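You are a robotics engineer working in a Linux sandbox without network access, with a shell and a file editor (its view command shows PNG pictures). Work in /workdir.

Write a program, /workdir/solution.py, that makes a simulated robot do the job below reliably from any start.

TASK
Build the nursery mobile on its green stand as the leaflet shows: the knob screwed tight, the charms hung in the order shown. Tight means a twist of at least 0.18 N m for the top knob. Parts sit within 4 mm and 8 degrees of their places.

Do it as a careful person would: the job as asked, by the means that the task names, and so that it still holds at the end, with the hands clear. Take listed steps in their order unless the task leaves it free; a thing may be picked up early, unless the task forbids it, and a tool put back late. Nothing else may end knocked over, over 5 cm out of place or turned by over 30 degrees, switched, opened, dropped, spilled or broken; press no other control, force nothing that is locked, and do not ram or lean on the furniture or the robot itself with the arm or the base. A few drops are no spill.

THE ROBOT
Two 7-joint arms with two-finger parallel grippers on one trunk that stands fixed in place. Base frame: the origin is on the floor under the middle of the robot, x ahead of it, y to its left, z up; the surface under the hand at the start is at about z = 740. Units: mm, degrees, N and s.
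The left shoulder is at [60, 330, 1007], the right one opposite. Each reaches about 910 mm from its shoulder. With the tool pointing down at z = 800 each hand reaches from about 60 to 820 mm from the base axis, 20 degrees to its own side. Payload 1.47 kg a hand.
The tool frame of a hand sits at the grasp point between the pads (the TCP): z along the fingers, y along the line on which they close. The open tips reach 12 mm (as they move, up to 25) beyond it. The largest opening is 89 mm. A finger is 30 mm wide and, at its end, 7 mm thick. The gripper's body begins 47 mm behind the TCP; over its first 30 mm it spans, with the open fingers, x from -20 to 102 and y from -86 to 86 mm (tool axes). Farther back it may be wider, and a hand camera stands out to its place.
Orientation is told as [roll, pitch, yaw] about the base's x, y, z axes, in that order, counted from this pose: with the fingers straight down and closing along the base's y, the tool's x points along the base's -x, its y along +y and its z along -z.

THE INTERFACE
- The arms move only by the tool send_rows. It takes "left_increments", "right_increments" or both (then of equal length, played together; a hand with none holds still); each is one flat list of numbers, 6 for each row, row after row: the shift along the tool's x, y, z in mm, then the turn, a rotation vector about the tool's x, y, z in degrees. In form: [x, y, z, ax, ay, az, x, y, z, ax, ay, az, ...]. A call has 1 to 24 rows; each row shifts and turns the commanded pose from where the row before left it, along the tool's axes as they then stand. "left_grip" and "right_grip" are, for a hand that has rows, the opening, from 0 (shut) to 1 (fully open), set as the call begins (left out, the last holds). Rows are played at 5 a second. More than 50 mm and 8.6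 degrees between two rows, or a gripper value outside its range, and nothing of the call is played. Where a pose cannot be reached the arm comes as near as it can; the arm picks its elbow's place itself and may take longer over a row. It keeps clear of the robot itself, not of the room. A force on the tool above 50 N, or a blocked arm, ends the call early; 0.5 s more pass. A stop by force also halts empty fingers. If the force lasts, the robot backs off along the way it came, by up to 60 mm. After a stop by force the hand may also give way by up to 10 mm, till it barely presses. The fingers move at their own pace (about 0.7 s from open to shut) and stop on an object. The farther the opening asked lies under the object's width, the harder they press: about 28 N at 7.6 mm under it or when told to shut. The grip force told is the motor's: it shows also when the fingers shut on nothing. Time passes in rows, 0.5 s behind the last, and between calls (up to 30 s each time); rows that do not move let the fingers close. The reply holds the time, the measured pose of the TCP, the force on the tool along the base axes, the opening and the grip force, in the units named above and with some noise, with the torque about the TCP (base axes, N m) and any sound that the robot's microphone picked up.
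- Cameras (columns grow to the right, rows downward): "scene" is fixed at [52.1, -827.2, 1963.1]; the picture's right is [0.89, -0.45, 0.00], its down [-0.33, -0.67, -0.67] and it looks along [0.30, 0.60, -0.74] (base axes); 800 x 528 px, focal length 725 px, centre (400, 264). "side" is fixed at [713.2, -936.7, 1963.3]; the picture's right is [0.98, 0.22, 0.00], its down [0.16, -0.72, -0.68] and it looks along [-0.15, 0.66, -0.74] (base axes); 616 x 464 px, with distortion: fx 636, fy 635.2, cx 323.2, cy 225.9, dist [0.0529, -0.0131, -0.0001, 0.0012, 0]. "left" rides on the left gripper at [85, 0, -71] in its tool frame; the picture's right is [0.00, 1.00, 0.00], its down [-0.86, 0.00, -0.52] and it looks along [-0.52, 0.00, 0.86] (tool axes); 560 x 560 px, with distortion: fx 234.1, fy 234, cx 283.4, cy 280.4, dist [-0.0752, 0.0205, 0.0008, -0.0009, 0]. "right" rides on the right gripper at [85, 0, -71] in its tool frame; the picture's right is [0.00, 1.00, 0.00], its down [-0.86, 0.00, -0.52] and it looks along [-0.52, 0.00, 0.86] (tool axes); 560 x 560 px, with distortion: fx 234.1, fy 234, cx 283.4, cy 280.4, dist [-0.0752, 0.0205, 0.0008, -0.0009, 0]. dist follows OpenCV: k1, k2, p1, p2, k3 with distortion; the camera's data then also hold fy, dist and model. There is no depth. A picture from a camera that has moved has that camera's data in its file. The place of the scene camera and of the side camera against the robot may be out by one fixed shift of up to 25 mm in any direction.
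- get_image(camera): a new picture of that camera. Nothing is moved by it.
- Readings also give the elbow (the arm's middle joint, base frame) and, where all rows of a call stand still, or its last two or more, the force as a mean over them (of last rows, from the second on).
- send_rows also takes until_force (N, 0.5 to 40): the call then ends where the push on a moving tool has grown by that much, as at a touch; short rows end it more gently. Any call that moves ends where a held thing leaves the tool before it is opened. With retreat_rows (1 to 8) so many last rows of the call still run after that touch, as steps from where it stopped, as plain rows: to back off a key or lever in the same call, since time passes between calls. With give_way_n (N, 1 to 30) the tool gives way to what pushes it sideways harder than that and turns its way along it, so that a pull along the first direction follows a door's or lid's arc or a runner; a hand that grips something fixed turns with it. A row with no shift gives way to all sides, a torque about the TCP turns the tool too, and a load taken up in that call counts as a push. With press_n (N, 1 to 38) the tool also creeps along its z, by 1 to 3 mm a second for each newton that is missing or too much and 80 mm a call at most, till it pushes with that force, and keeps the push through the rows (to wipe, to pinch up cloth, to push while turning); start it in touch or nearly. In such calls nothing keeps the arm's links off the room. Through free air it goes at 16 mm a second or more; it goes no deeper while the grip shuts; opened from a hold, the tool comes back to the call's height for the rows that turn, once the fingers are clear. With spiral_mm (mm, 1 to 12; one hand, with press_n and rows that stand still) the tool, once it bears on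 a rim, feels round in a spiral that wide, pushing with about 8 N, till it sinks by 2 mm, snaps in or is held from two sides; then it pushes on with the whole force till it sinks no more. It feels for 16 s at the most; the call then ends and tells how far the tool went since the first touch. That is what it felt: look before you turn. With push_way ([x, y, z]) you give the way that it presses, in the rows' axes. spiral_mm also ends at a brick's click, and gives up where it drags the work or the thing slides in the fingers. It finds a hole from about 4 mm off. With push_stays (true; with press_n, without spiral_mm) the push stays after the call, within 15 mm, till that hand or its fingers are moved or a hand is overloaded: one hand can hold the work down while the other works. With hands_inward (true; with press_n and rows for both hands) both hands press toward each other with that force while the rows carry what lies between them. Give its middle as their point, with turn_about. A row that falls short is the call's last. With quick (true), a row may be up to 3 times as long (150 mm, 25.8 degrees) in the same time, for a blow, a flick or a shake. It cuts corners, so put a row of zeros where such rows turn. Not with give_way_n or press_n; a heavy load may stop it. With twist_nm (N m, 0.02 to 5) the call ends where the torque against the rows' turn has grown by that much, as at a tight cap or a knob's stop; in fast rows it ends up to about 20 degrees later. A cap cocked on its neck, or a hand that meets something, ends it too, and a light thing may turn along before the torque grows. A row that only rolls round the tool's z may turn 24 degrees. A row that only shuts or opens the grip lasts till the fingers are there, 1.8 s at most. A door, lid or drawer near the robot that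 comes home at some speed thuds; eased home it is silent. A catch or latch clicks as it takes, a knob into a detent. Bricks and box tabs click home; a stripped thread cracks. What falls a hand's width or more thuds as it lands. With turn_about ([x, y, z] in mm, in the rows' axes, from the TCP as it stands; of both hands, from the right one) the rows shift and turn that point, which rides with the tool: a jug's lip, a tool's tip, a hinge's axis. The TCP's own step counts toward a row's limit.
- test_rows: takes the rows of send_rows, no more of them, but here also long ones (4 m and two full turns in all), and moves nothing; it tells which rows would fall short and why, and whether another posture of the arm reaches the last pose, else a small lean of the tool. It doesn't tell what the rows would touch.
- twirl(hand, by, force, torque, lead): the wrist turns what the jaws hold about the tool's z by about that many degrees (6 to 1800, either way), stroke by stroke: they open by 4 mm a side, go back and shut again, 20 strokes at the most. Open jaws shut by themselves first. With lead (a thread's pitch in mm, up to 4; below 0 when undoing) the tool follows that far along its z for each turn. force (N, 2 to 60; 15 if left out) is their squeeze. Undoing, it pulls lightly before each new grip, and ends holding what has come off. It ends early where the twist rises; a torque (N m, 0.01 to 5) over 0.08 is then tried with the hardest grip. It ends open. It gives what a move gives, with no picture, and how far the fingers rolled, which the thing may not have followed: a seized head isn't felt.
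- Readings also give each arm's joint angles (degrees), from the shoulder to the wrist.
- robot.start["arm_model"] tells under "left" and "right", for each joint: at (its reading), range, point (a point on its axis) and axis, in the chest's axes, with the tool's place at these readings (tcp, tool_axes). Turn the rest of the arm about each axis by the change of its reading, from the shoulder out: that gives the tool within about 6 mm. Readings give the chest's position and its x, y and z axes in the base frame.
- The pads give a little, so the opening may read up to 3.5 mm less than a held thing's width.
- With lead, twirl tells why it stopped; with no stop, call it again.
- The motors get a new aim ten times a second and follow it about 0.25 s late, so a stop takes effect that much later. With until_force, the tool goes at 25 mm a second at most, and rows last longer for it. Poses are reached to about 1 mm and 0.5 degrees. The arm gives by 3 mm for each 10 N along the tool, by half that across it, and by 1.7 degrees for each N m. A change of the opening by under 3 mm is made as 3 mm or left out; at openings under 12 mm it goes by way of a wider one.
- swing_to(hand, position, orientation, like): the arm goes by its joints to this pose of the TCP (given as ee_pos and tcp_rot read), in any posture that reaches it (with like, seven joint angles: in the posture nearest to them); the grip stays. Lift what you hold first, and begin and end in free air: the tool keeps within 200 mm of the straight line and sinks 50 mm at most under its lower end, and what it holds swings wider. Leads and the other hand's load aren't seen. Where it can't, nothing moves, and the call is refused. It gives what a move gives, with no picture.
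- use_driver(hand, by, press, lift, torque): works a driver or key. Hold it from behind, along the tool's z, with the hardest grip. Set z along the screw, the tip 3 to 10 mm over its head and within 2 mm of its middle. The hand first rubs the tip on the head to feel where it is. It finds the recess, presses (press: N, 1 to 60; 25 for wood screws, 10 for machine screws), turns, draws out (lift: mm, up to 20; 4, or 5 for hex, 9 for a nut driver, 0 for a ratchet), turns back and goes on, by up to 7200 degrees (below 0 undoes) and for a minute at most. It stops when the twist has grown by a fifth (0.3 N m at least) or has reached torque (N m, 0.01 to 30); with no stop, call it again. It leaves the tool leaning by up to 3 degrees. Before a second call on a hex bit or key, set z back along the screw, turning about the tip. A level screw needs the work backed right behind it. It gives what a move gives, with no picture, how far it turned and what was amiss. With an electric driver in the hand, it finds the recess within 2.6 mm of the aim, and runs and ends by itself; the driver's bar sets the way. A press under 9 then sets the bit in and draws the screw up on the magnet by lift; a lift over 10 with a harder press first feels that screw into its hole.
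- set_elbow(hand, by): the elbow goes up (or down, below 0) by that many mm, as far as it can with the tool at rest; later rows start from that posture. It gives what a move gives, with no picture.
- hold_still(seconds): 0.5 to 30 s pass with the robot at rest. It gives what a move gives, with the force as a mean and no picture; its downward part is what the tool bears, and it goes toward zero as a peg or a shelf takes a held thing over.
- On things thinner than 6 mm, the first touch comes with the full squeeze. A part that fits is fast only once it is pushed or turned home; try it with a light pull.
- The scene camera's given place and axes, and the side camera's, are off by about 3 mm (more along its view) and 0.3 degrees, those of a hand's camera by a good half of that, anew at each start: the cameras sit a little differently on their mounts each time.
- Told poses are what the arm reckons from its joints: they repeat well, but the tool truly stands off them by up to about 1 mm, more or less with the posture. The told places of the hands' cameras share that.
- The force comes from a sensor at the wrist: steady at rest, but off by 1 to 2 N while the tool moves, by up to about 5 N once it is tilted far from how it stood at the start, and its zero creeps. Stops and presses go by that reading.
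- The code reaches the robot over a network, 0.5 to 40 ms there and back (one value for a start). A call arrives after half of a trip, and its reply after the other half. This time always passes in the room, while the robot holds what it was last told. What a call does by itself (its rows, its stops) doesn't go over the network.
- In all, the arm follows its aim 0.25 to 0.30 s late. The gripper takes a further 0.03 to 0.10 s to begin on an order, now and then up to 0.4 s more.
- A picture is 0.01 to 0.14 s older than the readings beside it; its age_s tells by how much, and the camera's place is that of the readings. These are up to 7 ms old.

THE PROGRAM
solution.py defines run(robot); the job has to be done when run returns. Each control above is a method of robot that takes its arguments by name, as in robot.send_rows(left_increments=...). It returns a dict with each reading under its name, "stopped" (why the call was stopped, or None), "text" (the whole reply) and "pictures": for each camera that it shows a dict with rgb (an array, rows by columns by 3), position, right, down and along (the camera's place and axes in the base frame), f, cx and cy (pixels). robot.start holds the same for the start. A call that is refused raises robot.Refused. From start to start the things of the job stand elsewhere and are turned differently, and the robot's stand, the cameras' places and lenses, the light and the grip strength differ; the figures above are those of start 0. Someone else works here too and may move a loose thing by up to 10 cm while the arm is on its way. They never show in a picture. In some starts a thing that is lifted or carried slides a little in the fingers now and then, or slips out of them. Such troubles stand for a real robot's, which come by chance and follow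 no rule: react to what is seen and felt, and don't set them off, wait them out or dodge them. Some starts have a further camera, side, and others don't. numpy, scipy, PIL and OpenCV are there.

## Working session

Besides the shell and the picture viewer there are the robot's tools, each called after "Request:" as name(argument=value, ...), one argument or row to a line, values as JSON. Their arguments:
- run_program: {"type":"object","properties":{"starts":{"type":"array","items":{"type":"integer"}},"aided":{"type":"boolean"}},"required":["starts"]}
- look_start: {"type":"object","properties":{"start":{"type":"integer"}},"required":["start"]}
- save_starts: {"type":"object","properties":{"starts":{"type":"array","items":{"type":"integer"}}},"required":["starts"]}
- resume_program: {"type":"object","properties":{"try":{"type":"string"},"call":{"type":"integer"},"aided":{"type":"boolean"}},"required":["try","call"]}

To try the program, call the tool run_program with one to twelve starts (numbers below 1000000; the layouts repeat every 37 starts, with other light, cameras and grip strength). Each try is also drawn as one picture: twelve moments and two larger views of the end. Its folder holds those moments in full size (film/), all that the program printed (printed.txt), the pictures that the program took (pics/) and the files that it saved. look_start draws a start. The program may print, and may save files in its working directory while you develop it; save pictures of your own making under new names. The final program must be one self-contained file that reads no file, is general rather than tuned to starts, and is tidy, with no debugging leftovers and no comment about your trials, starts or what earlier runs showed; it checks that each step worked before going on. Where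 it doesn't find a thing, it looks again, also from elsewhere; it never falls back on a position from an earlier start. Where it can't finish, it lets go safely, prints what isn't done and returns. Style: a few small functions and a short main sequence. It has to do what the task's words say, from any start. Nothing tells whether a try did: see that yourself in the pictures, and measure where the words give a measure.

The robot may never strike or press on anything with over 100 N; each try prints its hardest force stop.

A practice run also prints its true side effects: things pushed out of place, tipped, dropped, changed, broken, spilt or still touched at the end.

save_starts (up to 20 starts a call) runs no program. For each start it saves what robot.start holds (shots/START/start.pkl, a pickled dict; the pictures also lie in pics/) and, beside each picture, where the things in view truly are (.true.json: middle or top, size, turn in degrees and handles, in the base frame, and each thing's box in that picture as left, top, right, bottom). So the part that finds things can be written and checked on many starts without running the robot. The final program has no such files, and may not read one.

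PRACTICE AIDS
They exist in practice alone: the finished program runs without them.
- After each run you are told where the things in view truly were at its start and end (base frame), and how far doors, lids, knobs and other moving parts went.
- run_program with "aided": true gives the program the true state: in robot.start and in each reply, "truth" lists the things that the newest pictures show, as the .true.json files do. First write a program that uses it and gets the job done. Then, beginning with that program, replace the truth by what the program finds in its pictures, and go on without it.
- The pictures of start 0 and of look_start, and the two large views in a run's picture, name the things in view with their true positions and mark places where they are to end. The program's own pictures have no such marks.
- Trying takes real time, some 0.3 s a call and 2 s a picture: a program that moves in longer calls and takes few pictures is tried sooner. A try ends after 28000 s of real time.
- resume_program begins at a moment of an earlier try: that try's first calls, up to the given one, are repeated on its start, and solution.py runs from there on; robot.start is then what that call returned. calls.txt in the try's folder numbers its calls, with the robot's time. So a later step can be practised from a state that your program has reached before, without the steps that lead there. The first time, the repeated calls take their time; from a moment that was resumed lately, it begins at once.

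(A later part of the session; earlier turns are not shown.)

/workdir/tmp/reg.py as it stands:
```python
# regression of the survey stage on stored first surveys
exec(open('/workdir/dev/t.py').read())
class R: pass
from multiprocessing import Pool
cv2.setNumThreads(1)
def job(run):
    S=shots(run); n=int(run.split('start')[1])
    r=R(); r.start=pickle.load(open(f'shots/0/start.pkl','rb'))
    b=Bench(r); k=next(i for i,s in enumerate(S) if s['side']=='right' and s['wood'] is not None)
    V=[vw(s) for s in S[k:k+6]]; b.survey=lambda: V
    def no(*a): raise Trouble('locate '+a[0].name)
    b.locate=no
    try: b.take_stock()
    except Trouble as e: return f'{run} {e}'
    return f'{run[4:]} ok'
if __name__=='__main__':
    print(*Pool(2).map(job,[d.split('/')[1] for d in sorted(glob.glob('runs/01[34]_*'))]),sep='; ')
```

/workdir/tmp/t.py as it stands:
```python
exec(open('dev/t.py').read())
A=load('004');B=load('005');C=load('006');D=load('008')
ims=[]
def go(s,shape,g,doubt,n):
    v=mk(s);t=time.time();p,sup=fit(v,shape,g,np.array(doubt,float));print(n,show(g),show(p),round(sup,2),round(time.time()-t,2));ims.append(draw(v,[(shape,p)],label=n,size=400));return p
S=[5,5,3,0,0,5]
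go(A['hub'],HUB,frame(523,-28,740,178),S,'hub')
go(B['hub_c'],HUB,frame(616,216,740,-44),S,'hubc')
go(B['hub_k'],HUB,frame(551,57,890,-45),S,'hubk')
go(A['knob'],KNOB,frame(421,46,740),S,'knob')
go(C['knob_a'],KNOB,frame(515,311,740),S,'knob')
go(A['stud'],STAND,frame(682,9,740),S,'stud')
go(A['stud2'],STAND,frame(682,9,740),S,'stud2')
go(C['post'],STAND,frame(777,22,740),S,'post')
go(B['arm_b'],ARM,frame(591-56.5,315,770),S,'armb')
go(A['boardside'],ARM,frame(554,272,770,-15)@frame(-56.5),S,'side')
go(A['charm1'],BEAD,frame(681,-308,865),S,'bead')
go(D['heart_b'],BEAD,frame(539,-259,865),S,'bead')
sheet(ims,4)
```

```bash
cd /workdir && cat dev/p6_plan.py
```

```text
# ---------------------------------------------------------------- planning

HOOKS = {'heart': 180, 'moon': 90, 'cloud': 0, 'star': -90}    # clockwise from above, as on the leaflet
MOBILE = Shape([lathe((138, 85), (138, 215))], spacing=10)     # the room that the finished mobile takes
HARD = 4.0                                                     # a plan that costs more is not tried
WAYS = np.vstack([(0, 0, 65), *(np.c_[circle(out, count=12), np.full(12, 60)] for out in (50, 110, 170))])    # from a part
TURNS = Rotation.random(3000, np.random.default_rng(0)).as_matrix()


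def cheapest(options, further):
    """The least (cost, option), where the slow further cost is worked out only as needed."""
    least, best = np.inf, None
    for cost, option in sorted(options, key=itemgetter(0)):
        if cost >= min(least - 0.05, 3 * HARD):
            break
        cost += further(option)
        if cost < least:
            least, best = cost, option
    return least, best


def reach(hand, part, grasp, place):
    """The cost for a hand of holding a part at a place, and over it."""
    lowest = part.grip.floor if part.shape is STAND else part.shape.skin[:, 2].min()
    pose = place @ grasp.pose
    return (max(hand.effort(pose), hand.effort(raised(pose, CLEAR - lowest - place[2, 3])))
            + (lean_of(pose) / 85) ** 2 + excess(lean_of(pose), 50, 62) + (hand.twist(pose) / 400) ** 2)


def nearest_goal(hand, part, grasp, goals):
    """The least (cost, goal) of mounting a part so held."""
    return min(((reach(hand, part, grasp, goal) if grasp.proper else np.inf, goal) for goal in goals), key=itemgetter(0))


def access(bench, hand, part, grasp):
    """The least (cost, way) of bringing a part out from between the other things: along the way, then straight up."""
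    others, pose, shape = bench.around(part), part.pose @ grasp.pose, gripper(grasp.opening)

    def path(way, step):
        return [way * s for s in np.arange(0, 1, step / norm(way))] + [way + (0, 0, z) for z in range(0, 150, 2 * step)]

    def crowding(way):
        room = min(gap(fingers_only(grasp.opening), frame(*shift) @ pose, [(part.shape, part.pose)]) for shift in path(way, 6)[:7]) * 3
        for x, y, z in path(way, 20):
            room = min(room, gap(shape, frame(x, y, max(z, 10)) @ pose, others)) if room > 0 else room
        if room > 0 and part is not bench.stand and part.pose[2, 3] < RACKED - 10:
            swept = np.vstack([apply(frame(*shift) @ part.pose, part.shape.skin[::3]) for shift in path(way, 5)[7:]])
            room = min(room, *(other.gaps(apply(inv(place), swept)).min() + 5 for other, place in others))
        return excess(-room, -11, -3)

    def detour(way):
        out = frame(*way) @ pose
        return 0.5 + norm(way) / 200 + hand.effort(raised(out, 180)) + excess(bench.area[0] - out[0, 3], -80, 0)

    if gap(shape, raised(pose, 10), others) < 0:
        return np.inf, WAYS[0]
    return cheapest(((detour(way) if way[:2].any() else 0, way) for way in WAYS), crowding)


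def meeting(holds):
    """The least (cost, pose) of a part in the air that two hands hold by these (hand, grasp) pairs."""
    middle = np.mean([grasp.pose[:3, 3] for _, grasp in holds], 0)
    strains = sum((np.arccos(TURNS @ grasp.pose[:3, 2] @ (0.3, -0.74 * hand.sign, -0.6)) / 1.2) ** 4 for hand, grasp in holds)

    def pose(turn):
        return np.vstack([np.c_[turn, (560, 0, 1080) - turn @ middle], (0, 0, 0, 1)])

    def effort(place):
        return sum(hand.effort(place @ grasp.pose) + excess(abs(hand.twist(place @ grasp.pose)), 95, 135)
                   for hand, grasp in holds)

    return cheapest(((strain, pose(turn)) for strain, turn in zip(strains, TURNS) if strain < 1.2), effort)


def passing(bench, giver, part, pinch, goals):
    """The least (cost, grasp) with which the other hand can take a part over and mount it."""
    taker = bench.other(giver)

    def further(grasp):
        room = gap(gripper(pinch.opening), pinch.pose, [(gripper(grasp.opening), grasp.pose @ frame(z=-z)) for z in (0, 40)])
        return excess(-room, -10, -3) + (meeting([(giver, pinch), (taker, grasp)])[0] if room > 1 else HARD)

    options = [(nearest_goal(taker, part, grasp, goals)[0], grasp) for grasp in part.grasps()]
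    return cheapest((option for option in options if option[0] < 2), further)


def plan_pick(bench, part, goals):
    """The best (hand, grasp) for a loose part: to mount it, else to hand it over, else to lay it down anew."""
    def options(grasps):
        for grasp, hand in product(grasps, bench.hands):
            cost = reach(hand, part, grasp, part.pose)
            if cost < HARD and bottom(gripper(grasp.width), part.pose @ grasp.pose) > TABLE + 1:
                onward = nearest_goal(hand, part, grasp, goals)[0]
                yield cost + min(onward, 2.5) + 2.5 * (not grasp.exact), (hand, grasp, cost, onward > 2.5)

    def further(option):
        hand, grasp, cost, indirect = option
        crowding = access(bench, hand, part, grasp)[0]
        if cost + crowding > HARD + 1 or indirect and part is bench.stand:
            return np.inf
        return crowding + (min(passing(bench, hand, part, grasp, goals)[0], 2.5) if indirect and grasp.exact else 0)

    plan = cheapest(options(part.grasps()), further)
    if plan[0] > 2.5:
        plan = min(plan, cheapest(options(part.pinches(part.pose, bench.around(part))), further), key=itemgetter(0))
    if plan[1] is None:
        raise Trouble(f'no hand can get at the {part.name}')
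    return plan[1][:2]


def free_spot(bench, hand):
    """Where to lay a hand's load: clear of all else and of the mobile's site, and in reach of the other hand."""
    part, helper = hand.load, bench.other(hand)
    lay = laid(part.shape, part.lay, np.zeros(2))
    pinches = [pinch for pinch in part.pinches(lay) if pinch.exact][:6]
    others = bench.around(part) + [(STAND, bench.site), (MOBILE, raised(bench.site, -85))]
    spots = box(np.arange(bench.area[0] + 75, 820, 25), np.arange(-400, 500, 25), [TABLE + 10])
    options = []
    for x, y, _ in spots[np.min([shape.gaps(apply(inv(pose), spots)) for shape, pose in others], 0) > 45]:
        for place in (frame(x, y, 0, yaw) @ lay for yaw in range(0, 360, 45)):
            if (cost := reach(hand, part, hand.grasp, place)) < 2:
                cost += min([2.5, *(reach(helper, part, pinch, place) for pinch in pinches)]) + (wrap(yaw_of(place)) / 250) ** 2
                options.append((cost + excess(bench.area[0] - x, -140, -70), place))
    cost, place = cheapest(options, lambda p: excess(-gap(part.shape, p, others), -45, -15) + excess(
        -min(gap(gripper(89), raised(p @ hand.grasp.pose, z), others) for z in (0, 80, 160)), -20, -3))
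    if cost > 2 * HARD:
        raise Trouble(f'there is no room to lay the {part.name} down')
    return place


def sockets(hub):
    return [level(hub @ frame(yaw=yaw) @ SOCKET) for yaw in SQUARE]


def socket_for(hub, charm):
    return level(hub) @ frame(yaw=HOOKS[charm.name]) @ SOCKET


def hook(arm, charm, out=0.0):
    """Where a charm hangs on an arm, or that far out of its fork; all the charms face one way."""
    return level(arm @ HOOK) @ frame(out, yaw=-HOOKS[charm.name])


def beside(arm, charm):
    """Where a charm comes down past the end of its arm."""
    return hook(arm, charm, 35) if HOOKS[charm.name] % 180 == 0 else hook(arm, charm, 30) @ frame(-32)


def in_the_way(bench, site):
    """The loose parts that lie too near a site."""
    return [part for part, least in ((bench.hub, 120), (bench.knob, 175))
            if part.pose is not None and norm((part.pose - site)[:2, 3]) < least]


def site_cost(bench, site):
    """How hard it is to build the mobile with its stand at this pose."""
    def least(part, goal):
        return min(reach(hand, part, grasp, goal) + (0 if part.pose is None else reach(hand, part, grasp, part.pose))
                   for hand in bench.hands for grasp in part.grasps())

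    def room(shape, pose, *things):
        return gap(shape, pose, [(thing.shape, thing.pose) for thing in things if thing.pose is not None])

    inset, hub = site[0, 3] - bench.area[0], site @ HUB_SEAT
    cost = (excess(-inset, -85, -70) + 0.6 * excess(-inset, -175, -70) + excess(-room(MOBILE, site, bench.wall), -70, -30)
            + excess(-room(MOBILE, site, bench.leaflet), -55, -25) + excess(-room(MOBILE, site, bench.rack), -65, -35)
            + min(hand.effort(site @ frame(z=260) @ tool(0, 0, 0)) for hand in bench.hands) + 1.2 * len(in_the_way(bench, site)))
    if distance(site, bench.stand.pose) > 1:
        cost += excess(-room(STAND, site, bench.board), -25, -10)
    if cost < HARD:
        cost += sum(least(bench.arms[0], socket) for socket in sockets(hub)) / 2
        for charm in bench.charms:
            down = beside(socket_for(hub, charm), charm)
            cost += min(least(charm, down), HARD) + excess(-room(charm.shape, down, bench.rack, bench.leaflet), -35, -20)
    return cost


def choose_site(bench):
    """Where the stand should be, turned as the mobile will face: where it is, if that will do."""
    def site(x, y):
        return frame(x, y, TABLE, bench.left.azimuth(frame(x, y)) + 47)

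    here = site(*bench.stand.pose[:2, 3])
    others = [site(x, y) for x in range(int(bench.area[0]) + 85, 780, 20) for y in range(-160, 400, 20)]
    options = [(0, here)] + [(1.5 + distance(here, other) / 250, other) for other in others]
    return cheapest(options, lambda option: site_cost(bench, option))[1]
```

```bash
cd /workdir && cat dev/p7_steps.py; cat dev/dbg.py dev/x_fix.py mk.sh mkx.sh lg.sh
```

```text
# ---------------------------------------------------------------- handling

def check_load(hand):
    """Measures how the part sits in the fingers, in which it may have slid."""
    part, view = hand.load, hand.look(at_load=True)
    guess = view.tool @ hand.held
    axes = frame(yaw=heading_of(view.tool))[:3, :3]
    doubt = [3, 0.4, 1 if part.name in CHARMS else 3, 1, 4, 1]
    starts = (nudged(guess, np.array([0, 0, -slide, 0, pitch, 0]), axes) for pitch in (0, 7, -7) for slide in (0, 4, 8, 12))
    support, pose = best_of((fit([view], part.shape, start, doubt, axes, spread=6) for start in starts), 0.72)
    if support > 0.5:
        hand.held = inv(view.tool) @ pose


def close_on(hand, part, grasp):
    """Brings the open fingers round a part, or onto what it lies on, and shuts them."""
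    goal = part.pose @ grasp.pose
    hand.feel(goal + (hand.pose - goal) * 15 / distance(hand.pose, goal), within=0.6)
    if not hand.move(goal, pace=2.5, until_force=4.5):
        if distance(hand.pose, goal) > 7:
            raise Trouble(f'the {hand.side} hand met something at the {part.name}')
        goal = raised(goal, hand.pose[2, 3] - goal[2, 3] + 1)
    hand.settle(goal, 0.5)
    hand.grip(0)
    if hand.opening < 1 or grasp.exact and abs(hand.opening - grasp.width) > 5:
        raise Trouble(f'the fingers did not close on the {part.name}')
    hand.load, hand.grasp, hand.held = part, grasp._replace(width=hand.opening), inv(hand.pose) @ part.pose
    hand.held[1, 3] = inv(grasp.pose)[1, 3]
    part.lay, part.pose = np.eye(4) if grasp.proper else part.pose, None


def way_out(part, way):
    """The first poses of a part that is picked up; the stand and a charm on the mobile stay where they are."""
    if part.hangs_at(RACKED):
        return [raised(part.pose, 8), raised(part.pose, 8) @ frame(-34)]
    return [] if part.shape is STAND or part.hangs_at(HUNG) else [frame(*way) @ part.pose]


def pick(bench, part, hand, grasp):
    """Looks at a loose part, from far and from near, and picks it up; one that catches is left there."""
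    bench.park(bench.other(hand))
    hand.grip(grasp.opening)
    if not part.handled:
        bench.sight([hand.look_at(part.pose @ grasp.pose, part.middle())], part)
    way, part.handled = access(bench, hand, part, grasp)[1], True
    door, near = frame(*way) @ part.pose @ grasp.pose, frame(*way / norm(way) * (65 if part is bench.stand else 34))
    hand.travel(hand.above(door))
    if way[:2].any():
        hand.feel(door)
    try:
        hand.feel(near @ part.pose @ grasp.pose)
        bench.sight([hand.look()], part)
        hand.settle(near @ part.pose @ grasp.pose, 1.0)
        poses = way_out(part, way)
        close_on(hand, part, grasp)
        for pose in poses:
            hand.feel(pose @ inv(hand.held), force=5, within=2)
    except Trouble:
        hand.load = None
        hand.grip(grasp.opening)
        if hand.pose[2, 3] < door[2, 3]:
            hand.move(door, pace=10, until_force=6)
        raise


def hand_over(bench, giver, grasp):
    """Holds the load up between the hands, where the other one takes it with this grasp."""
    part, taker = giver.load, bench.other(giver)
    taker.grip(grasp.opening)
    pose = meeting([(giver, giver.grasp), (taker, grasp)])[1]
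    before = grasp.pose @ frame(z=-130)
    pose = raised(pose, -min(0, giver.headroom(pose @ inv(giver.held)), taker.headroom(pose @ before)))
    giver.travel(pose @ inv(giver.held))
    taker.travel(pose @ before)
    taker.feel(pose @ grasp.pose @ frame(z=-60))
    giver.settle(pose @ inv(giver.held), 1.0)
    views = [hand.look(at_load=True) for hand in (giver, taker)]
    for view, other in zip(views, (taker, giver)):
        view.near.append((gripper(round(other.opening)), other.pose))
    doubt = np.array([3, 3, 3, 4, 4, 4])
    doubt[3 + part.handles[0].axis] = 15
    part.pose = giver.pose @ giver.held
    try:
        bench.sight(views, part, doubt, part.pose[:3, :3])
        taker.settle(part.pose @ grasp.pose @ frame(z=-50), 1.0)
        close_on(taker, part, grasp)
    except Trouble:
        taker.load, giver.grasp = None, giver.grasp._replace(exact=False)
        taker.grip(grasp.opening)
        taker.move(taker.pose @ frame(z=-100))
        raise
    finally:
        part.pose = None
    giver.load = None
    giver.grip(giver.grasp.opening)
    giver.move(giver.pose @ frame(z=-100), pace=15)
    bench.park(giver)


def lower(hand, goal, beyond=2.5, force=3.5):
    """Lowers the load to a pose until it bears; returns how far above that pose it stands."""
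    hand.move(raised(goal, -beyond) @ inv(hand.held), pace=2, until_force=force)
    return (hand.pose @ hand.held)[2, 3] - goal[2, 3]


def release(hand, mounted=True):
    part, hand.load = hand.load, None
    part.pose, part.mounted = hand.pose @ hand.held, mounted
    part.last_seen = part.middle()
    hand.grip(hand.grasp.opening - 4)
    hand.move(raised(hand.pose, 40), pace=10)


def lay_down(bench, hand):
    """Lays the load on a free spot of the table; returns it."""
    part, place = hand.load, free_spot(bench, hand)
    hand.travel(hand.above(place @ inv(hand.held)))
    hand.feel(raised(place, 50) @ inv(hand.held))
    lower(hand, place, beyond=6)
    release(hand, mounted=False)
    return part


def take(bench, part, goals):
    """Gets a part into a hand, with nothing in the other one; returns the hand."""
    for hand in bench.hands:
        if hand.load not in (None, part):
            bench.locate(lay_down(bench, hand))
    if not bench.holder(part):
        pick(bench, part, *plan_pick(bench, part, goals))
    return bench.holder(part)


def fetch(bench, part, goals):
    """Gets a part into a hand that can mount it at one of the goals; returns the hand and that goal."""
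    for _ in range(4):
        hand = take(bench, part, goals)
        cost, goal = nearest_goal(hand, part, hand.grasp, goals)
        if cost < 3:
            return hand, goal
        cost, grasp = passing(bench, hand, part, hand.grasp, goals)
        if cost < 3 and hand.grasp.exact:
            hand_over(bench, hand, grasp)
        else:
            bench.locate(lay_down(bench, hand))
    raise Trouble(f'no hand can bring the {part.name} to its place')


def seat(hand, goal, over):
    """Sets the load, from over mm higher, into its seat, feeling for the hole if it bears on a rim."""
    hand.travel(hand.above(goal @ inv(hand.held)))
    hand.feel(raised(goal, over + 12) @ inv(hand.held))
    check_load(hand)
    hand.settle(raised(goal, over + 3) @ inv(hand.held), 0.3)
    if lower(hand, goal) > 4 and lower(hand, goal, force=8) > 4:
        hand.send(np.zeros((5, 6)), press_n=7, spiral_mm=3, push_way=(-hand.pose[2, :3]).tolist())
        if (hand.pose @ hand.held)[2, 3] - goal[2, 3] > 4:
            raise Trouble(f'the {hand.load.name} does not go into its seat')


def confirm(bench, hand, part):
    """Checks that a part has stayed where it was put, from more sides if one look leaves doubt."""
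    if not (bench.sees([hand.look_at(hand.pose, part.middle())], part, LOOSE)
            or bench.sees(bench.look_around(part.middle()), part, LOOSE)):
        part.mounted &= part is bench.knob    # a knob whose thread has caught must not be pulled at
        raise Trouble(f'the {part.name} has not stayed in its place')


# ---------------------------------------------------------------- the steps

ATTEMPTS = 8    # how often the table is looked over anew before the job is given up


def set_stand(bench):
    """Step 1: the stand, moved only if the mobile cannot be built where it is."""
    stand, bench.site = bench.stand, choose_site(bench)
    for part in in_the_way(bench, bench.site):
        bench.locate(lay_down(bench, take(bench, part, [part.pose])))
    if distance(bench.site, stand.pose) > 1:
        start = stand.pose
        hand, goal = fetch(bench, stand, [frame(*bench.site[:3, 3], yaw_of(start))])
        passed = [goal + share * (start - goal) for share in np.linspace(0, 1, 12)]
        lift = 12 if min(gap(STAND, pose, bench.around()) for pose in passed) > 10 else 55
        hand.move(raised(hand.pose, lift + 5), pace=8)
        hand.move(raised(goal, lift) @ inv(hand.held), pace=20)
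        check_load(hand)
        hand.move(raised(goal, -8) @ inv(hand.held), pace=3, until_force=9)
        release(hand, mounted=False)
        stand.pose = frame(*stand.pose[:2, 3], TABLE)
        confirm(bench, hand, stand)
    stand.pose = frame(*stand.pose[:3, 3], yaw_of(bench.site))


def fit_hub(bench):
    """Step 2: the hub onto the post."""
    hub, stand = bench.hub, bench.stand
    hand, goal = fetch(bench, hub, [stand.pose @ HUB_SEAT @ frame(yaw=yaw) for yaw in SQUARE])
    views = [hand.look_at(goal @ inv(hand.held), goal[:3, 3])]
    bench.sight(views, stand)
    stand.pose = fit(views, POST, stand.pose, [1.5, 1.5, 0, 0, 0, 0])[1]
    seat(hand, frame(*(stand.pose @ HUB_SEAT)[:3, 3], yaw_of(goal)), 39)
    release(hand)
    hub.pose = stand.pose @ HUB_SEAT
    confirm(bench, hand, hub)


def arm_in(bench, socket):
    return next((arm for arm in bench.arms if arm.mounted and distance(arm.pose @ HOOK, socket @ HOOK) < 60), None)


def fit_arm(bench):
    """Step 3: the loose arm nearest to the post into the free socket farthest from the board."""
    hub = bench.hub
    arm = min((a for a in bench.arms if not a.mounted),
              key=lambda a: 0 if a.pose is None else distance(a.pose @ frame(41.5), hub.pose))
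    free = [k for k, socket in enumerate(sockets(hub.pose)) if arm_in(bench, socket) is None]
    k = max(free, key=lambda k: distance(sockets(hub.pose)[k], bench.board.pose))
    hand, goal = fetch(bench, arm, [sockets(hub.pose)[k]])
    bench.sight([hand.look_at(goal @ inv(hand.held), hub.middle())], hub, LOOSE)
    seat(hand, sockets(hub.pose)[k], 18)
    release(hand)
    confirm(bench, hand, arm)


def start_knob(bench):
    """Step 4: the knob onto the stud, turned until its thread holds."""
    knob, stand = bench.knob, bench.stand
    hand, goal = fetch(bench, knob, [stand.pose @ KNOB_START @ frame(yaw=yaw) for yaw in ROUND])
    bench.sight([hand.look_at(goal @ inv(hand.held), bench.hub.middle())], bench.hub, LOOSE)
    seat(hand, frame(*bench.hub.pose[:2, 3], goal[2, 3], yaw_of(goal) + 70 - hand.twist(goal @ inv(hand.held))), 3)
    start = hand.pose @ hand.held
    hand.move(*(start @ frame(z=-0.5 - turn / 240, yaw=-turn) @ inv(hand.held) for turn in range(7, 141, 7)))
    if hand.move(raised(hand.pose, 12), pace=0.7, until_force=3.5):
        raise Trouble('the thread of the knob has not caught')
    release(hand)
    confirm(bench, hand, knob)


def tighten_knob(bench):
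    """Step 4, continued: the knob screwed down until the wrist feels the torque."""
    knob = bench.knob

    def upright(hand):
        return pads_at(frame(*knob.pose[:3, 3], hand.azimuth(knob.pose)) @ frame(z=knob.grip.floor), knob.grip.width, 0)

    hand = min(bench.hands, key=lambda h: h.effort(h.above(upright(h))))
    bench.park(bench.other(hand))
    hand.grip(knob.grip.width + 22)
    hand.travel(hand.above(upright(hand)))
    bench.sight([hand.look()], knob, LOOSE)
    hand.feel(upright(hand), within=0.4)
    for _ in range(6):
        hand.note(hand.robot.twirl(hand=hand.side, by=720, torque=0.26, lead=1.5))
        if hand.stopped:
            break
    tight = 'torque asked' in (hand.stopped or '')
    hand.grip(knob.grip.width + 22)
    hand.move(raised(hand.pose, 40), pace=10)
    knob.pose = bench.stand.pose @ KNOB_SEAT
    confirm(bench, hand, knob)
    if not tight:
        raise Trouble('the knob is not tight')
    bench.tight = True


def place_of(bench, charm):
    return hook(socket_for(bench.hub.pose, charm), charm)


def thread_in(bench, hand, charm):
    """Brings a charm down past the end of its arm and slides its stem into the fork; returns its place."""
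    arm = arm_in(bench, socket_for(bench.hub.pose, charm))
    views = [hand.look_at(hook(arm.pose, charm, 35) @ inv(hand.held), apply(arm.pose, (50, 0, 8)))]
    bench.hub.pose = at_height(level(bench.hub.pose), 890)
    bench.sight(views, bench.hub)
    arm.pose = socket_for(bench.hub.pose, charm)
    bench.sight(views, arm, np.array([0.3, 0.3, 0, 0, 0, 3]))
    hand.travel(hand.above(beside(arm.pose, charm) @ inv(hand.held)))
    hand.feel(raised(beside(arm.pose, charm), 17) @ inv(hand.held))
    check_load(hand)
    hand.feel(raised(hook(arm.pose, charm, 28), 17) @ inv(hand.held), within=0.5)
    try:
        hand.feel(raised(hook(arm.pose, charm), 17) @ inv(hand.held), force=3.5, within=0.6)
    except Trouble:
        hand.move(*(raised(place, 17) @ inv(hand.held) for place in (hook(arm.pose, charm, 30), beside(arm.pose, charm))), pace=5)
        raise
    return hook(arm.pose, charm)


def hang_charm(bench, charm):
    """Step 5: a charm into the fork of its arm; one that already hangs there is only set straight."""
    goal = place_of(bench, charm)
    hanging = charm.pose is not None and charm.hangs_at(HUNG) and distance(charm.pose, goal) < 22
    hand, _ = fetch(bench, charm, [goal if hanging else beside(socket_for(bench.hub.pose, charm), charm)])
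    if hanging:
        hand.feel(raised(hand.pose, 6))
        hand.feel(raised(goal, 6) @ inv(hand.held), force=3.5, within=0.6)
    else:
        goal = thread_in(bench, hand, charm)
    lower(hand, goal, beyond=4)
    release(hand)
    charm.pose = goal
    confirm(bench, hand, charm)


def inspect(bench):
    """Looks at the mobile from all sides; a charm that is out of its place counts as not hung."""
    views = bench.look_around(bench.hub.middle())
    bench.sight(views, bench.hub)
    for charm in bench.charms:
        arm = arm_in(bench, socket_for(bench.hub.pose, charm))
        arm.pose = socket_for(bench.hub.pose, charm)
        bench.sight(views, arm, np.array([0.5, 0.5, 0.5, 1, 1, 2]))
        charm.pose = place = hook(arm.pose, charm)
        charm.mounted = (bench.sees(views, charm, LOOSE) and distance(charm.pose, place) < 3.2
                         and norm(turn_between(charm.pose, place)) < 6.5)
        if not charm.mounted:
            print(f'the {charm.name} is out of its place')
    if not all(charm.mounted for charm in bench.charms):
        raise Trouble('the mobile is not finished')


def build(bench):
    """The leaflet's steps that are still to do, in their order."""
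    if not bench.hub.mounted:
        set_stand(bench)
        fit_hub(bench)
    while not all(arm.mounted for arm in bench.arms):
        fit_arm(bench)
    if not bench.knob.mounted:
        start_knob(bench)
    if not bench.tight:
        tighten_knob(bench)
    for charm in bench.charms:
        if not charm.mounted:
            hang_charm(bench, charm)
    inspect(bench)


def back_off(bench):
    """Takes both hands gently out of the work; a load that is caught there is let go."""
    for hand in bench.hands:
        for _ in range(3):
            with suppress(Trouble):
                if hand.headroom(hand.pose) < -3:
                    if not hand.load:
                        hand.grip(hand.opening + 12)
                    if not hand.move(hand.above(hand.pose), pace=10, until_force=6 + 10 * (hand.load is bench.stand)):
                        hand.load = None
                        continue
                bench.park(hand)
                break


def finish(bench):
    """Lays down what is still held, parks the hands and tells what is not done."""
    for hand in bench.hands:
        with suppress(Trouble):
            if hand.load:
                lay_down(bench, hand)
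    back_off(bench)
    for part in bench.parts:
        if not part.mounted:
            print(f'not done: the {part.name} is not in its place')
    if not bench.tight:
        print('not done: the knob is not tight')


def run(robot):
    bench = Bench(robot)
    bench.wake()
    for _ in range(ATTEMPTS):
        try:
            bench.take_stock()
            build(bench)
            break
        except (Trouble, robot.Refused) as trouble:
            print(trouble)
            back_off(bench)
    finish(bench)


# ================= development logging (not part of the final program)
import pickle as _pk, traceback as _tb, time as _tm, sys as _sys
np.set_printoptions(suppress=True, precision=1, linewidth=200)
_L = open('log.txt', 'w'); _shots = []; _S = dict(t=0, n=0, truth={}, bench=None, calls=0)
def _log(*a): print('%6.1f c%d' % (_S['t'], _S['calls']), *a, file=_L, flush=True)
def _show(p): return np.r_[p[:3, 3], Rotation.from_matrix(p[:3, :3]).as_euler('xyz', degrees=True)[::-1]]
class _Robot:
    def __init__(s, r): s.r = r; s.start = r.start; s.Refused = r.Refused; s.truth(r.start)
    def truth(s, rep):
        t = rep.get('truth')
        if isinstance(t, dict): t = t.get('things', t)
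        if t: _S['truth'] = t
    def __getattr__(s, name):
        def call(**k):
            rep = getattr(s.r, name)(**k); _S['calls'] += 1
            _S['t'] = rep.get('time_s', _S['t']); s.truth(rep)
            if name == 'get_image':
                b = _S['bench']; h = b.left if k['camera'] == 'left' else b.right
                _shots.append(dict(pic=rep['pictures'][k['camera']], opening=h.opening, offset=h.offset, wood=h.wood, truth=rep.get('truth'), side=h.side,
                                   things=[(t.name, None if t.pose is None else t.pose.copy(), t.mounted) for t in b.things], load=h.load and h.load.name, held=None if h.held is None else h.held.copy()))
                return rep
            side = k.get('hand') or ('left' if 'left_increments' in k else 'right')
            opts = {a: v for a, v in k.items() if not a.endswith('increments')}
            if rep.get('stopped') or name != 'send_rows' or 'press_n' in k or VERBOSE:
                _log('   ', name, side, opts if name != 'swing_to' else '', np.array(rep[side + '_ee_pos']), 'F', rep[side + '_contact_force'], 'w', rep[side + '_gripper_width'], 'J', np.round(rep[side + '_joint angles']).astype(int), (rep.get('stopped') or '')[:90],
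                     *[l for l in rep['text'].split('\n') if 'first touch' in l])
            _S['elbow'] = max(_S.get('elbow', 0), rep['left_elbow'][1])
            if 'short' in rep['text']: _log('    SHORT', side, np.array(rep[side + '_ee_pos']), np.round(rep[side + '_joint angles']).astype(int), [l[:160] for l in rep['text'].split('\n') if 'short' in l])
            if 'sound' in rep['text'] or 'heard' in rep['text']: _log('    SOUND', [l[:160] for l in rep['text'].split('\n') if 'sound' in l or 'heard' in l])
            return rep
        return call
VERBOSE = False
def _wrap(owner, name, after):
    f = owner[name] if isinstance(owner, dict) else getattr(owner, name)
    def g(*a, **k):
        before = after(a, k, None, None)
        r = f(*a, **k); after(a, k, r, before or True); return r
    if isinstance(owner, dict): owner[name] = g
    else: setattr(owner, name, g)
def _a_fit(a, k, r, b):
    if b is not None: _S['fit'] = r
def _a_best(a, k, r, b):
    if b is not None: _S['best'] = r
def _a_match(a, k, r, b):
    if b is not None: _S['match'] = r
def _a_refit(a, k, r, b):
    if b is None: return [a[2].pose.copy()]
    _log('  refit #%d' % (len(_shots) - 1), a[2].name, 'score %.2f' % _S['best'][0], _show(_S['best'][1]), 'd', _show(inv(b[0]) @ _S['best'][1]))
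def _a_load(a, k, r, b):
    if b is None: return [a[0].held.copy()]
    _log('  load #%d' % (len(_shots) - 1), a[0].load.name, 'w', a[0].opening, 'sup %.2f' % _S['best'][0], 'd', _show(inv(b[0]) @ a[0].held))
def _a_plan(a, k, r, b):
    if b is None: return [_tm.process_time()]
    _log(' plan', a[1].name, _show(a[1].pose), r[0].side, 'proper' if r[1].proper else 'PINCH', 'lean %.0f twist %.0f cpu %.1f' % (lean_of(a[1].pose @ r[1].pose), r[0].twist(a[1].pose @ r[1].pose), _tm.process_time() - b[0]))
def _a_locate(a, k, r, b):
    if b is not None: _log(' LOCATE #%d' % (len(_shots) - 1), a[1].name, _show(a[1].pose))
def _a_search(a, k, r, b):
    if b is not None: _log('  search', a[2].name, len(a[1]), 'views', *['%.2f %s' % (s, np.round(p[:3, 3])) for s, p in r[:2]])
def _a_over(a, k, r, b):
    _log(' HANDOVER', a[1].side, 'begins' if b is None else 'done')
def _a_spot(a, k, r, b):
    if b is not None: _log(' LAYDOWN', a[1].load.name, _show(r))
def _a_close(a, k, r, b):
    if b is not None: _log('  grip', a[0].side, 'w', a[0].opening, 'of', a[2].width, 'at', _show(a[0].pose), 'exact' if a[2].exact else 'ROUGH')
def _a_site(a, k, r, b):
    if b is not None: _log(' site', _show(r)[:4], 'cost %.1f' % site_cost(a[0], r), 'front', a[0].area[0])
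def _a_lower(a, k, r, b):
    if b is not None: _log('  lower %.1f' % r)
def _a_stock(a, k, r, b):
    if b is not None: _log(' stock', *['%s %s' % (t.name, np.round(_show(t.pose)[:4]).astype(int)) for t in a[0].things if t.pose is not None])
def _a_init(a, k, r, b): _S['bench'] = a[0]
def _a_cal(a, k, r, b):
    if b is not None: _log('  calibrate', a[0].side, a[0].offset, '%.2f' % _S['fit'][0])
def _a_trouble(a, k, r, b):
    if b is not None: _log('TROUBLE #%d' % (len(_shots) - 1), a[1:], [f.name for f in _tb.extract_stack()[:-2] if f.name[0] != '_' and f.name not in ('g', 'run', '<module>')][-4:], 'last match %.2f' % _S.get('match', [0])[0])
_g = globals()
for _o, _n, _f in ((_g, 'fit', _a_fit), (_g, 'match', _a_match), (_g, 'best_of', _a_best), (Bench, 'sees', _a_refit), (_g, 'check_load', _a_load), (_g, 'plan_pick', _a_plan), (Bench, 'locate', _a_locate), (Bench, 'search', _a_search), (_g, 'hand_over', _a_over), (_g, 'free_spot', _a_spot), (_g, 'close_on', _a_close), (_g, 'choose_site', _a_site), (_g, 'lower', _a_lower),
                   (Bench, '__init__', _a_init), (Bench, 'take_stock', _a_stock), (Hand, 'calibrate', _a_cal), (Trouble, '__init__', _a_trouble)): _wrap(_o, _n, _f)
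_run = run
def run(robot):
    t0 = _tm.process_time()
    try:
        _run(_Robot(robot)); _log('END')
    except Exception:
        _log('EXC', _tb.format_exc()[-700:]); print(_tb.format_exc()[-150:])
    finally:
        _log('cpu %.0f s, %d pictures, elbow y %.0f' % (_tm.process_time() - t0, len(_shots), _S['elbow']))
        for s in _shots: s['pic'] = dict(s['pic'], rgb=cv2.imencode('.jpg', s['pic']['rgb'], [cv2.IMWRITE_JPEG_QUALITY, 98, cv2.IMWRITE_JPEG_SAMPLING_FACTOR, cv2.IMWRITE_JPEG_SAMPLING_FACTOR_444])[1])
        _pk.dump(_shots, open('shots.pkl', 'wb'))

ATTEMPTS = 12
_fetch = fetch; _done = set(); _rng = np.random.default_rng()
_P = dict(arm=0.0, knob=0.7, hub=0.0, heart=0.8, moon=0.8, cloud=0.8, star=0.8, stand=0)
def fetch(bench, part, goals):
    try:
        hand, goal = _fetch(bench, part, goals)
    except Trouble as e:
        if part in bench.charms and 'can get at' in str(e):
            bench.charms.remove(part); bench.parts.remove(part)
        raise
    if part not in _done:
        _done.add(part)
        if _rng.random() < _P[part.name]:
            p0 = hand.above(hand.pose); p1 = hand.above(goal @ inv(hand.held)); share = _rng.uniform(0, 1)
            if _rng.random() < 0.5 and part is not bench.knob:
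                hand.move(hand.pose + (0.3 + 0.7 * share) * (p0 - hand.pose))
            else:
                p = p1.copy() if share > .5 else p0.copy(); p[:2, 3] = p0[:2, 3] + 0.9 * share * (p1 - p0)[:2, 3]
                p[0, 3] = max(p[0, 3], bench.area[0] + 110)
                if part is bench.knob: p = raised(p, 15) @ frame(pitch=_rng.uniform(20, 45))
                hand.travel(p)
            part.last_seen = hand.pose[:3, 3]; hand.load = None; hand.grip(60); hand.grip(0)
            raise Trouble(f'FIXTURE {part.name} at {part.last_seen.round()}')
    return hand, goal
#!/bin/sh
cd /workdir
cat dev/p[1-9]_*.py > solution.py
[ "$1" = final ] || cat dev/dbg.py >> solution.py
python3 -m py_compile solution.py && wc -l solution.py
#!/bin/sh
cd /workdir; cat dev/p[1-9]_*.py dev/dbg.py dev/x_$1.py > solution.py; python3 -m py_compile solution.py
#!/bin/bash
for d in $(ls -d /workdir/runs/$1_start$3* | sort -V); do echo "== $(basename $d)"; grep -hE "TROUBLE|EXC|SHORT|Error|spiral|LOCATE|HANDOVER.*done|LAYDOWN|PINCH|cpu .* s,|line [0-9]" $d/log.txt | sed -E "s/\{'press_n[^}]*\}/spiral/; s/J \[[^]]*\]//; s/stopped in row.*the (left|right) tool went//; s/'build', //; s/last match.*//; s/ +/ /g; s/^ ?[0-9.]+ c/c/; s/, elbow.*//" | uniq -f1 -w 20 | cut -c1-150 | head -${2:-8}; done
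```

```bash
cd /workdir && ./mk.sh && timeout 550 python3 tmp/reg.py 2>&1 | tail -8; cat dev/t.py
```

```text
1635 solution.py
start0 ok; start1 ok; start2 ok; start3 ok; start4 ok; start5 ok; start6 ok; start7 ok; start10 ok; start11 ok; start12 ok; start14 ok; start15 ok; start16 ok; start17 ok; start18 ok; start19 ok; start7 ok; start8 ok; start9 ok
import pickle,sys,time,glob,json
for f in sorted(glob.glob('/workdir/dev/p[1-6]_*.py')): exec(open(f).read())
np.set_printoptions(suppress=True,precision=2,linewidth=200)
def load(run):
    return {s['name']: s for s in pickle.load(open(glob.glob(f'/workdir/runs/{run}*/shots.pkl')[0], 'rb'))}
def mk(s,off=(0,0,0),wood=None):
    r=s['read'];p=s['pic']['position']
    h=min(('left','right'),key=lambda h:np.linalg.norm(np.array(r[h+'_ee_pos'])-p))
    return View(s['pic'],r[h+'_gripper_width'],np.array(off,float),wood)
def draw(v,items,k=3,pad=14,label='',size=None):
    pts=[]
    for shape,pose in items:
        p,_=shape.outline(apply(inv(pose),v.eye[:3,3])); w=apply(pose,p); s=v.shows(w); pts.append(v.project(w[s]))
    a=np.vstack(pts)
    if len(a)==0: a=np.array([[100,100.],[400,400]])
    lo=np.maximum(a.min(0).astype(int)-pad,0);hi=np.minimum(a.max(0).astype(int)+pad,560)
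    if size: k=min(size/(hi-lo))
    im=cv2.resize((v.rgb[lo[1]:hi[1],lo[0]:hi[0]]*255).astype(np.uint8),None,fx=k,fy=k,interpolation=cv2.INTER_CUBIC)
    for q in a: cv2.circle(im,tuple((((q-lo+.5)*k-.5)*16).round().astype(int)),14,(255,0,0),-1,cv2.LINE_AA,4)
    cv2.putText(im,label,(2,11),0,0.4,(255,255,0),1)
    return im
def sheet(ims,cols,fn='/workdir/tmp/a.png'):
    h=max(i.shape[0] for i in ims);w=max(i.shape[1] for i in ims)
    W=np.zeros((h*((len(ims)+cols-1)//cols),w*cols,3),np.uint8)
    for k,i in enumerate(ims): W[k//cols*h:k//cols*h+i.shape[0],k%cols*w:k%cols*w+i.shape[1]]=i
    cv2.imwrite(fn,W[...,::-1])
def show(p): return np.r_[p[:3,3],Rotation.from_matrix(p[:3,:3]).as_euler('xyz',degrees=True)[::-1]]

def surveys():
    out={}
    for f in sorted(glob.glob('/workdir/runs/009_*')+glob.glob('/workdir/runs/01[01]_*'),key=lambda f:int(f.split('start')[1])):
        out[int(f.split('start')[1])]={s['name']:s for s in pickle.load(open(f+'/shots.pkl','rb'))}
    return out
def truth(n):
    T={}
    for f in glob.glob(f'/workdir/shots/{n%37}/pics/000_*.true.json'):
        for x in json.load(open(f))['things']:
            l=T.setdefault(x['name'],[])
            if not any(y['centre']==x['centre'] for y in l): l.append(x)
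    return T

SH={'stand':STAND,'hub':HUB,'knob':KNOB,'arm':ARM,'leaflet':LEAFLET,'rack':RACK,'board':BOARD,'wall':WALL,**CHARMS}
def shots(run):
    S=pickle.load(open(glob.glob(f'/workdir/runs/{run}/shots.pkl')[0],'rb'))
    for s in S: s['pic']['rgb']=cv2.imdecode(s['pic']['rgb'],1)
    return S
def vw(s): return View(s['pic'],s['opening'],s['offset'],s['wood'])
class R: start=pickle.load(open('/workdir/shots/0/start.pkl','rb'))
def bench_at(S,i):
    b=Bench(R)
    for t,(n,p,m) in zip(b.things,S[i]['things']): t.pose,t.mounted=p,m
    b.area=(350,900,-600,650); b.site=b.stand.pose
    return b
def case(run,i,name):
    S=shots(run); k=next(j for j in range(i+1,len(S)) if all(p is not None for n,p,m in S[j]['things'] if n==name))
    b=bench_at(S,k)
    for t,(n,p,m) in zip(b.things,S[i]['things']):
        if p is not None: t.pose=p
    return S,b,[t for t in b.parts if t.name==name][0]
```

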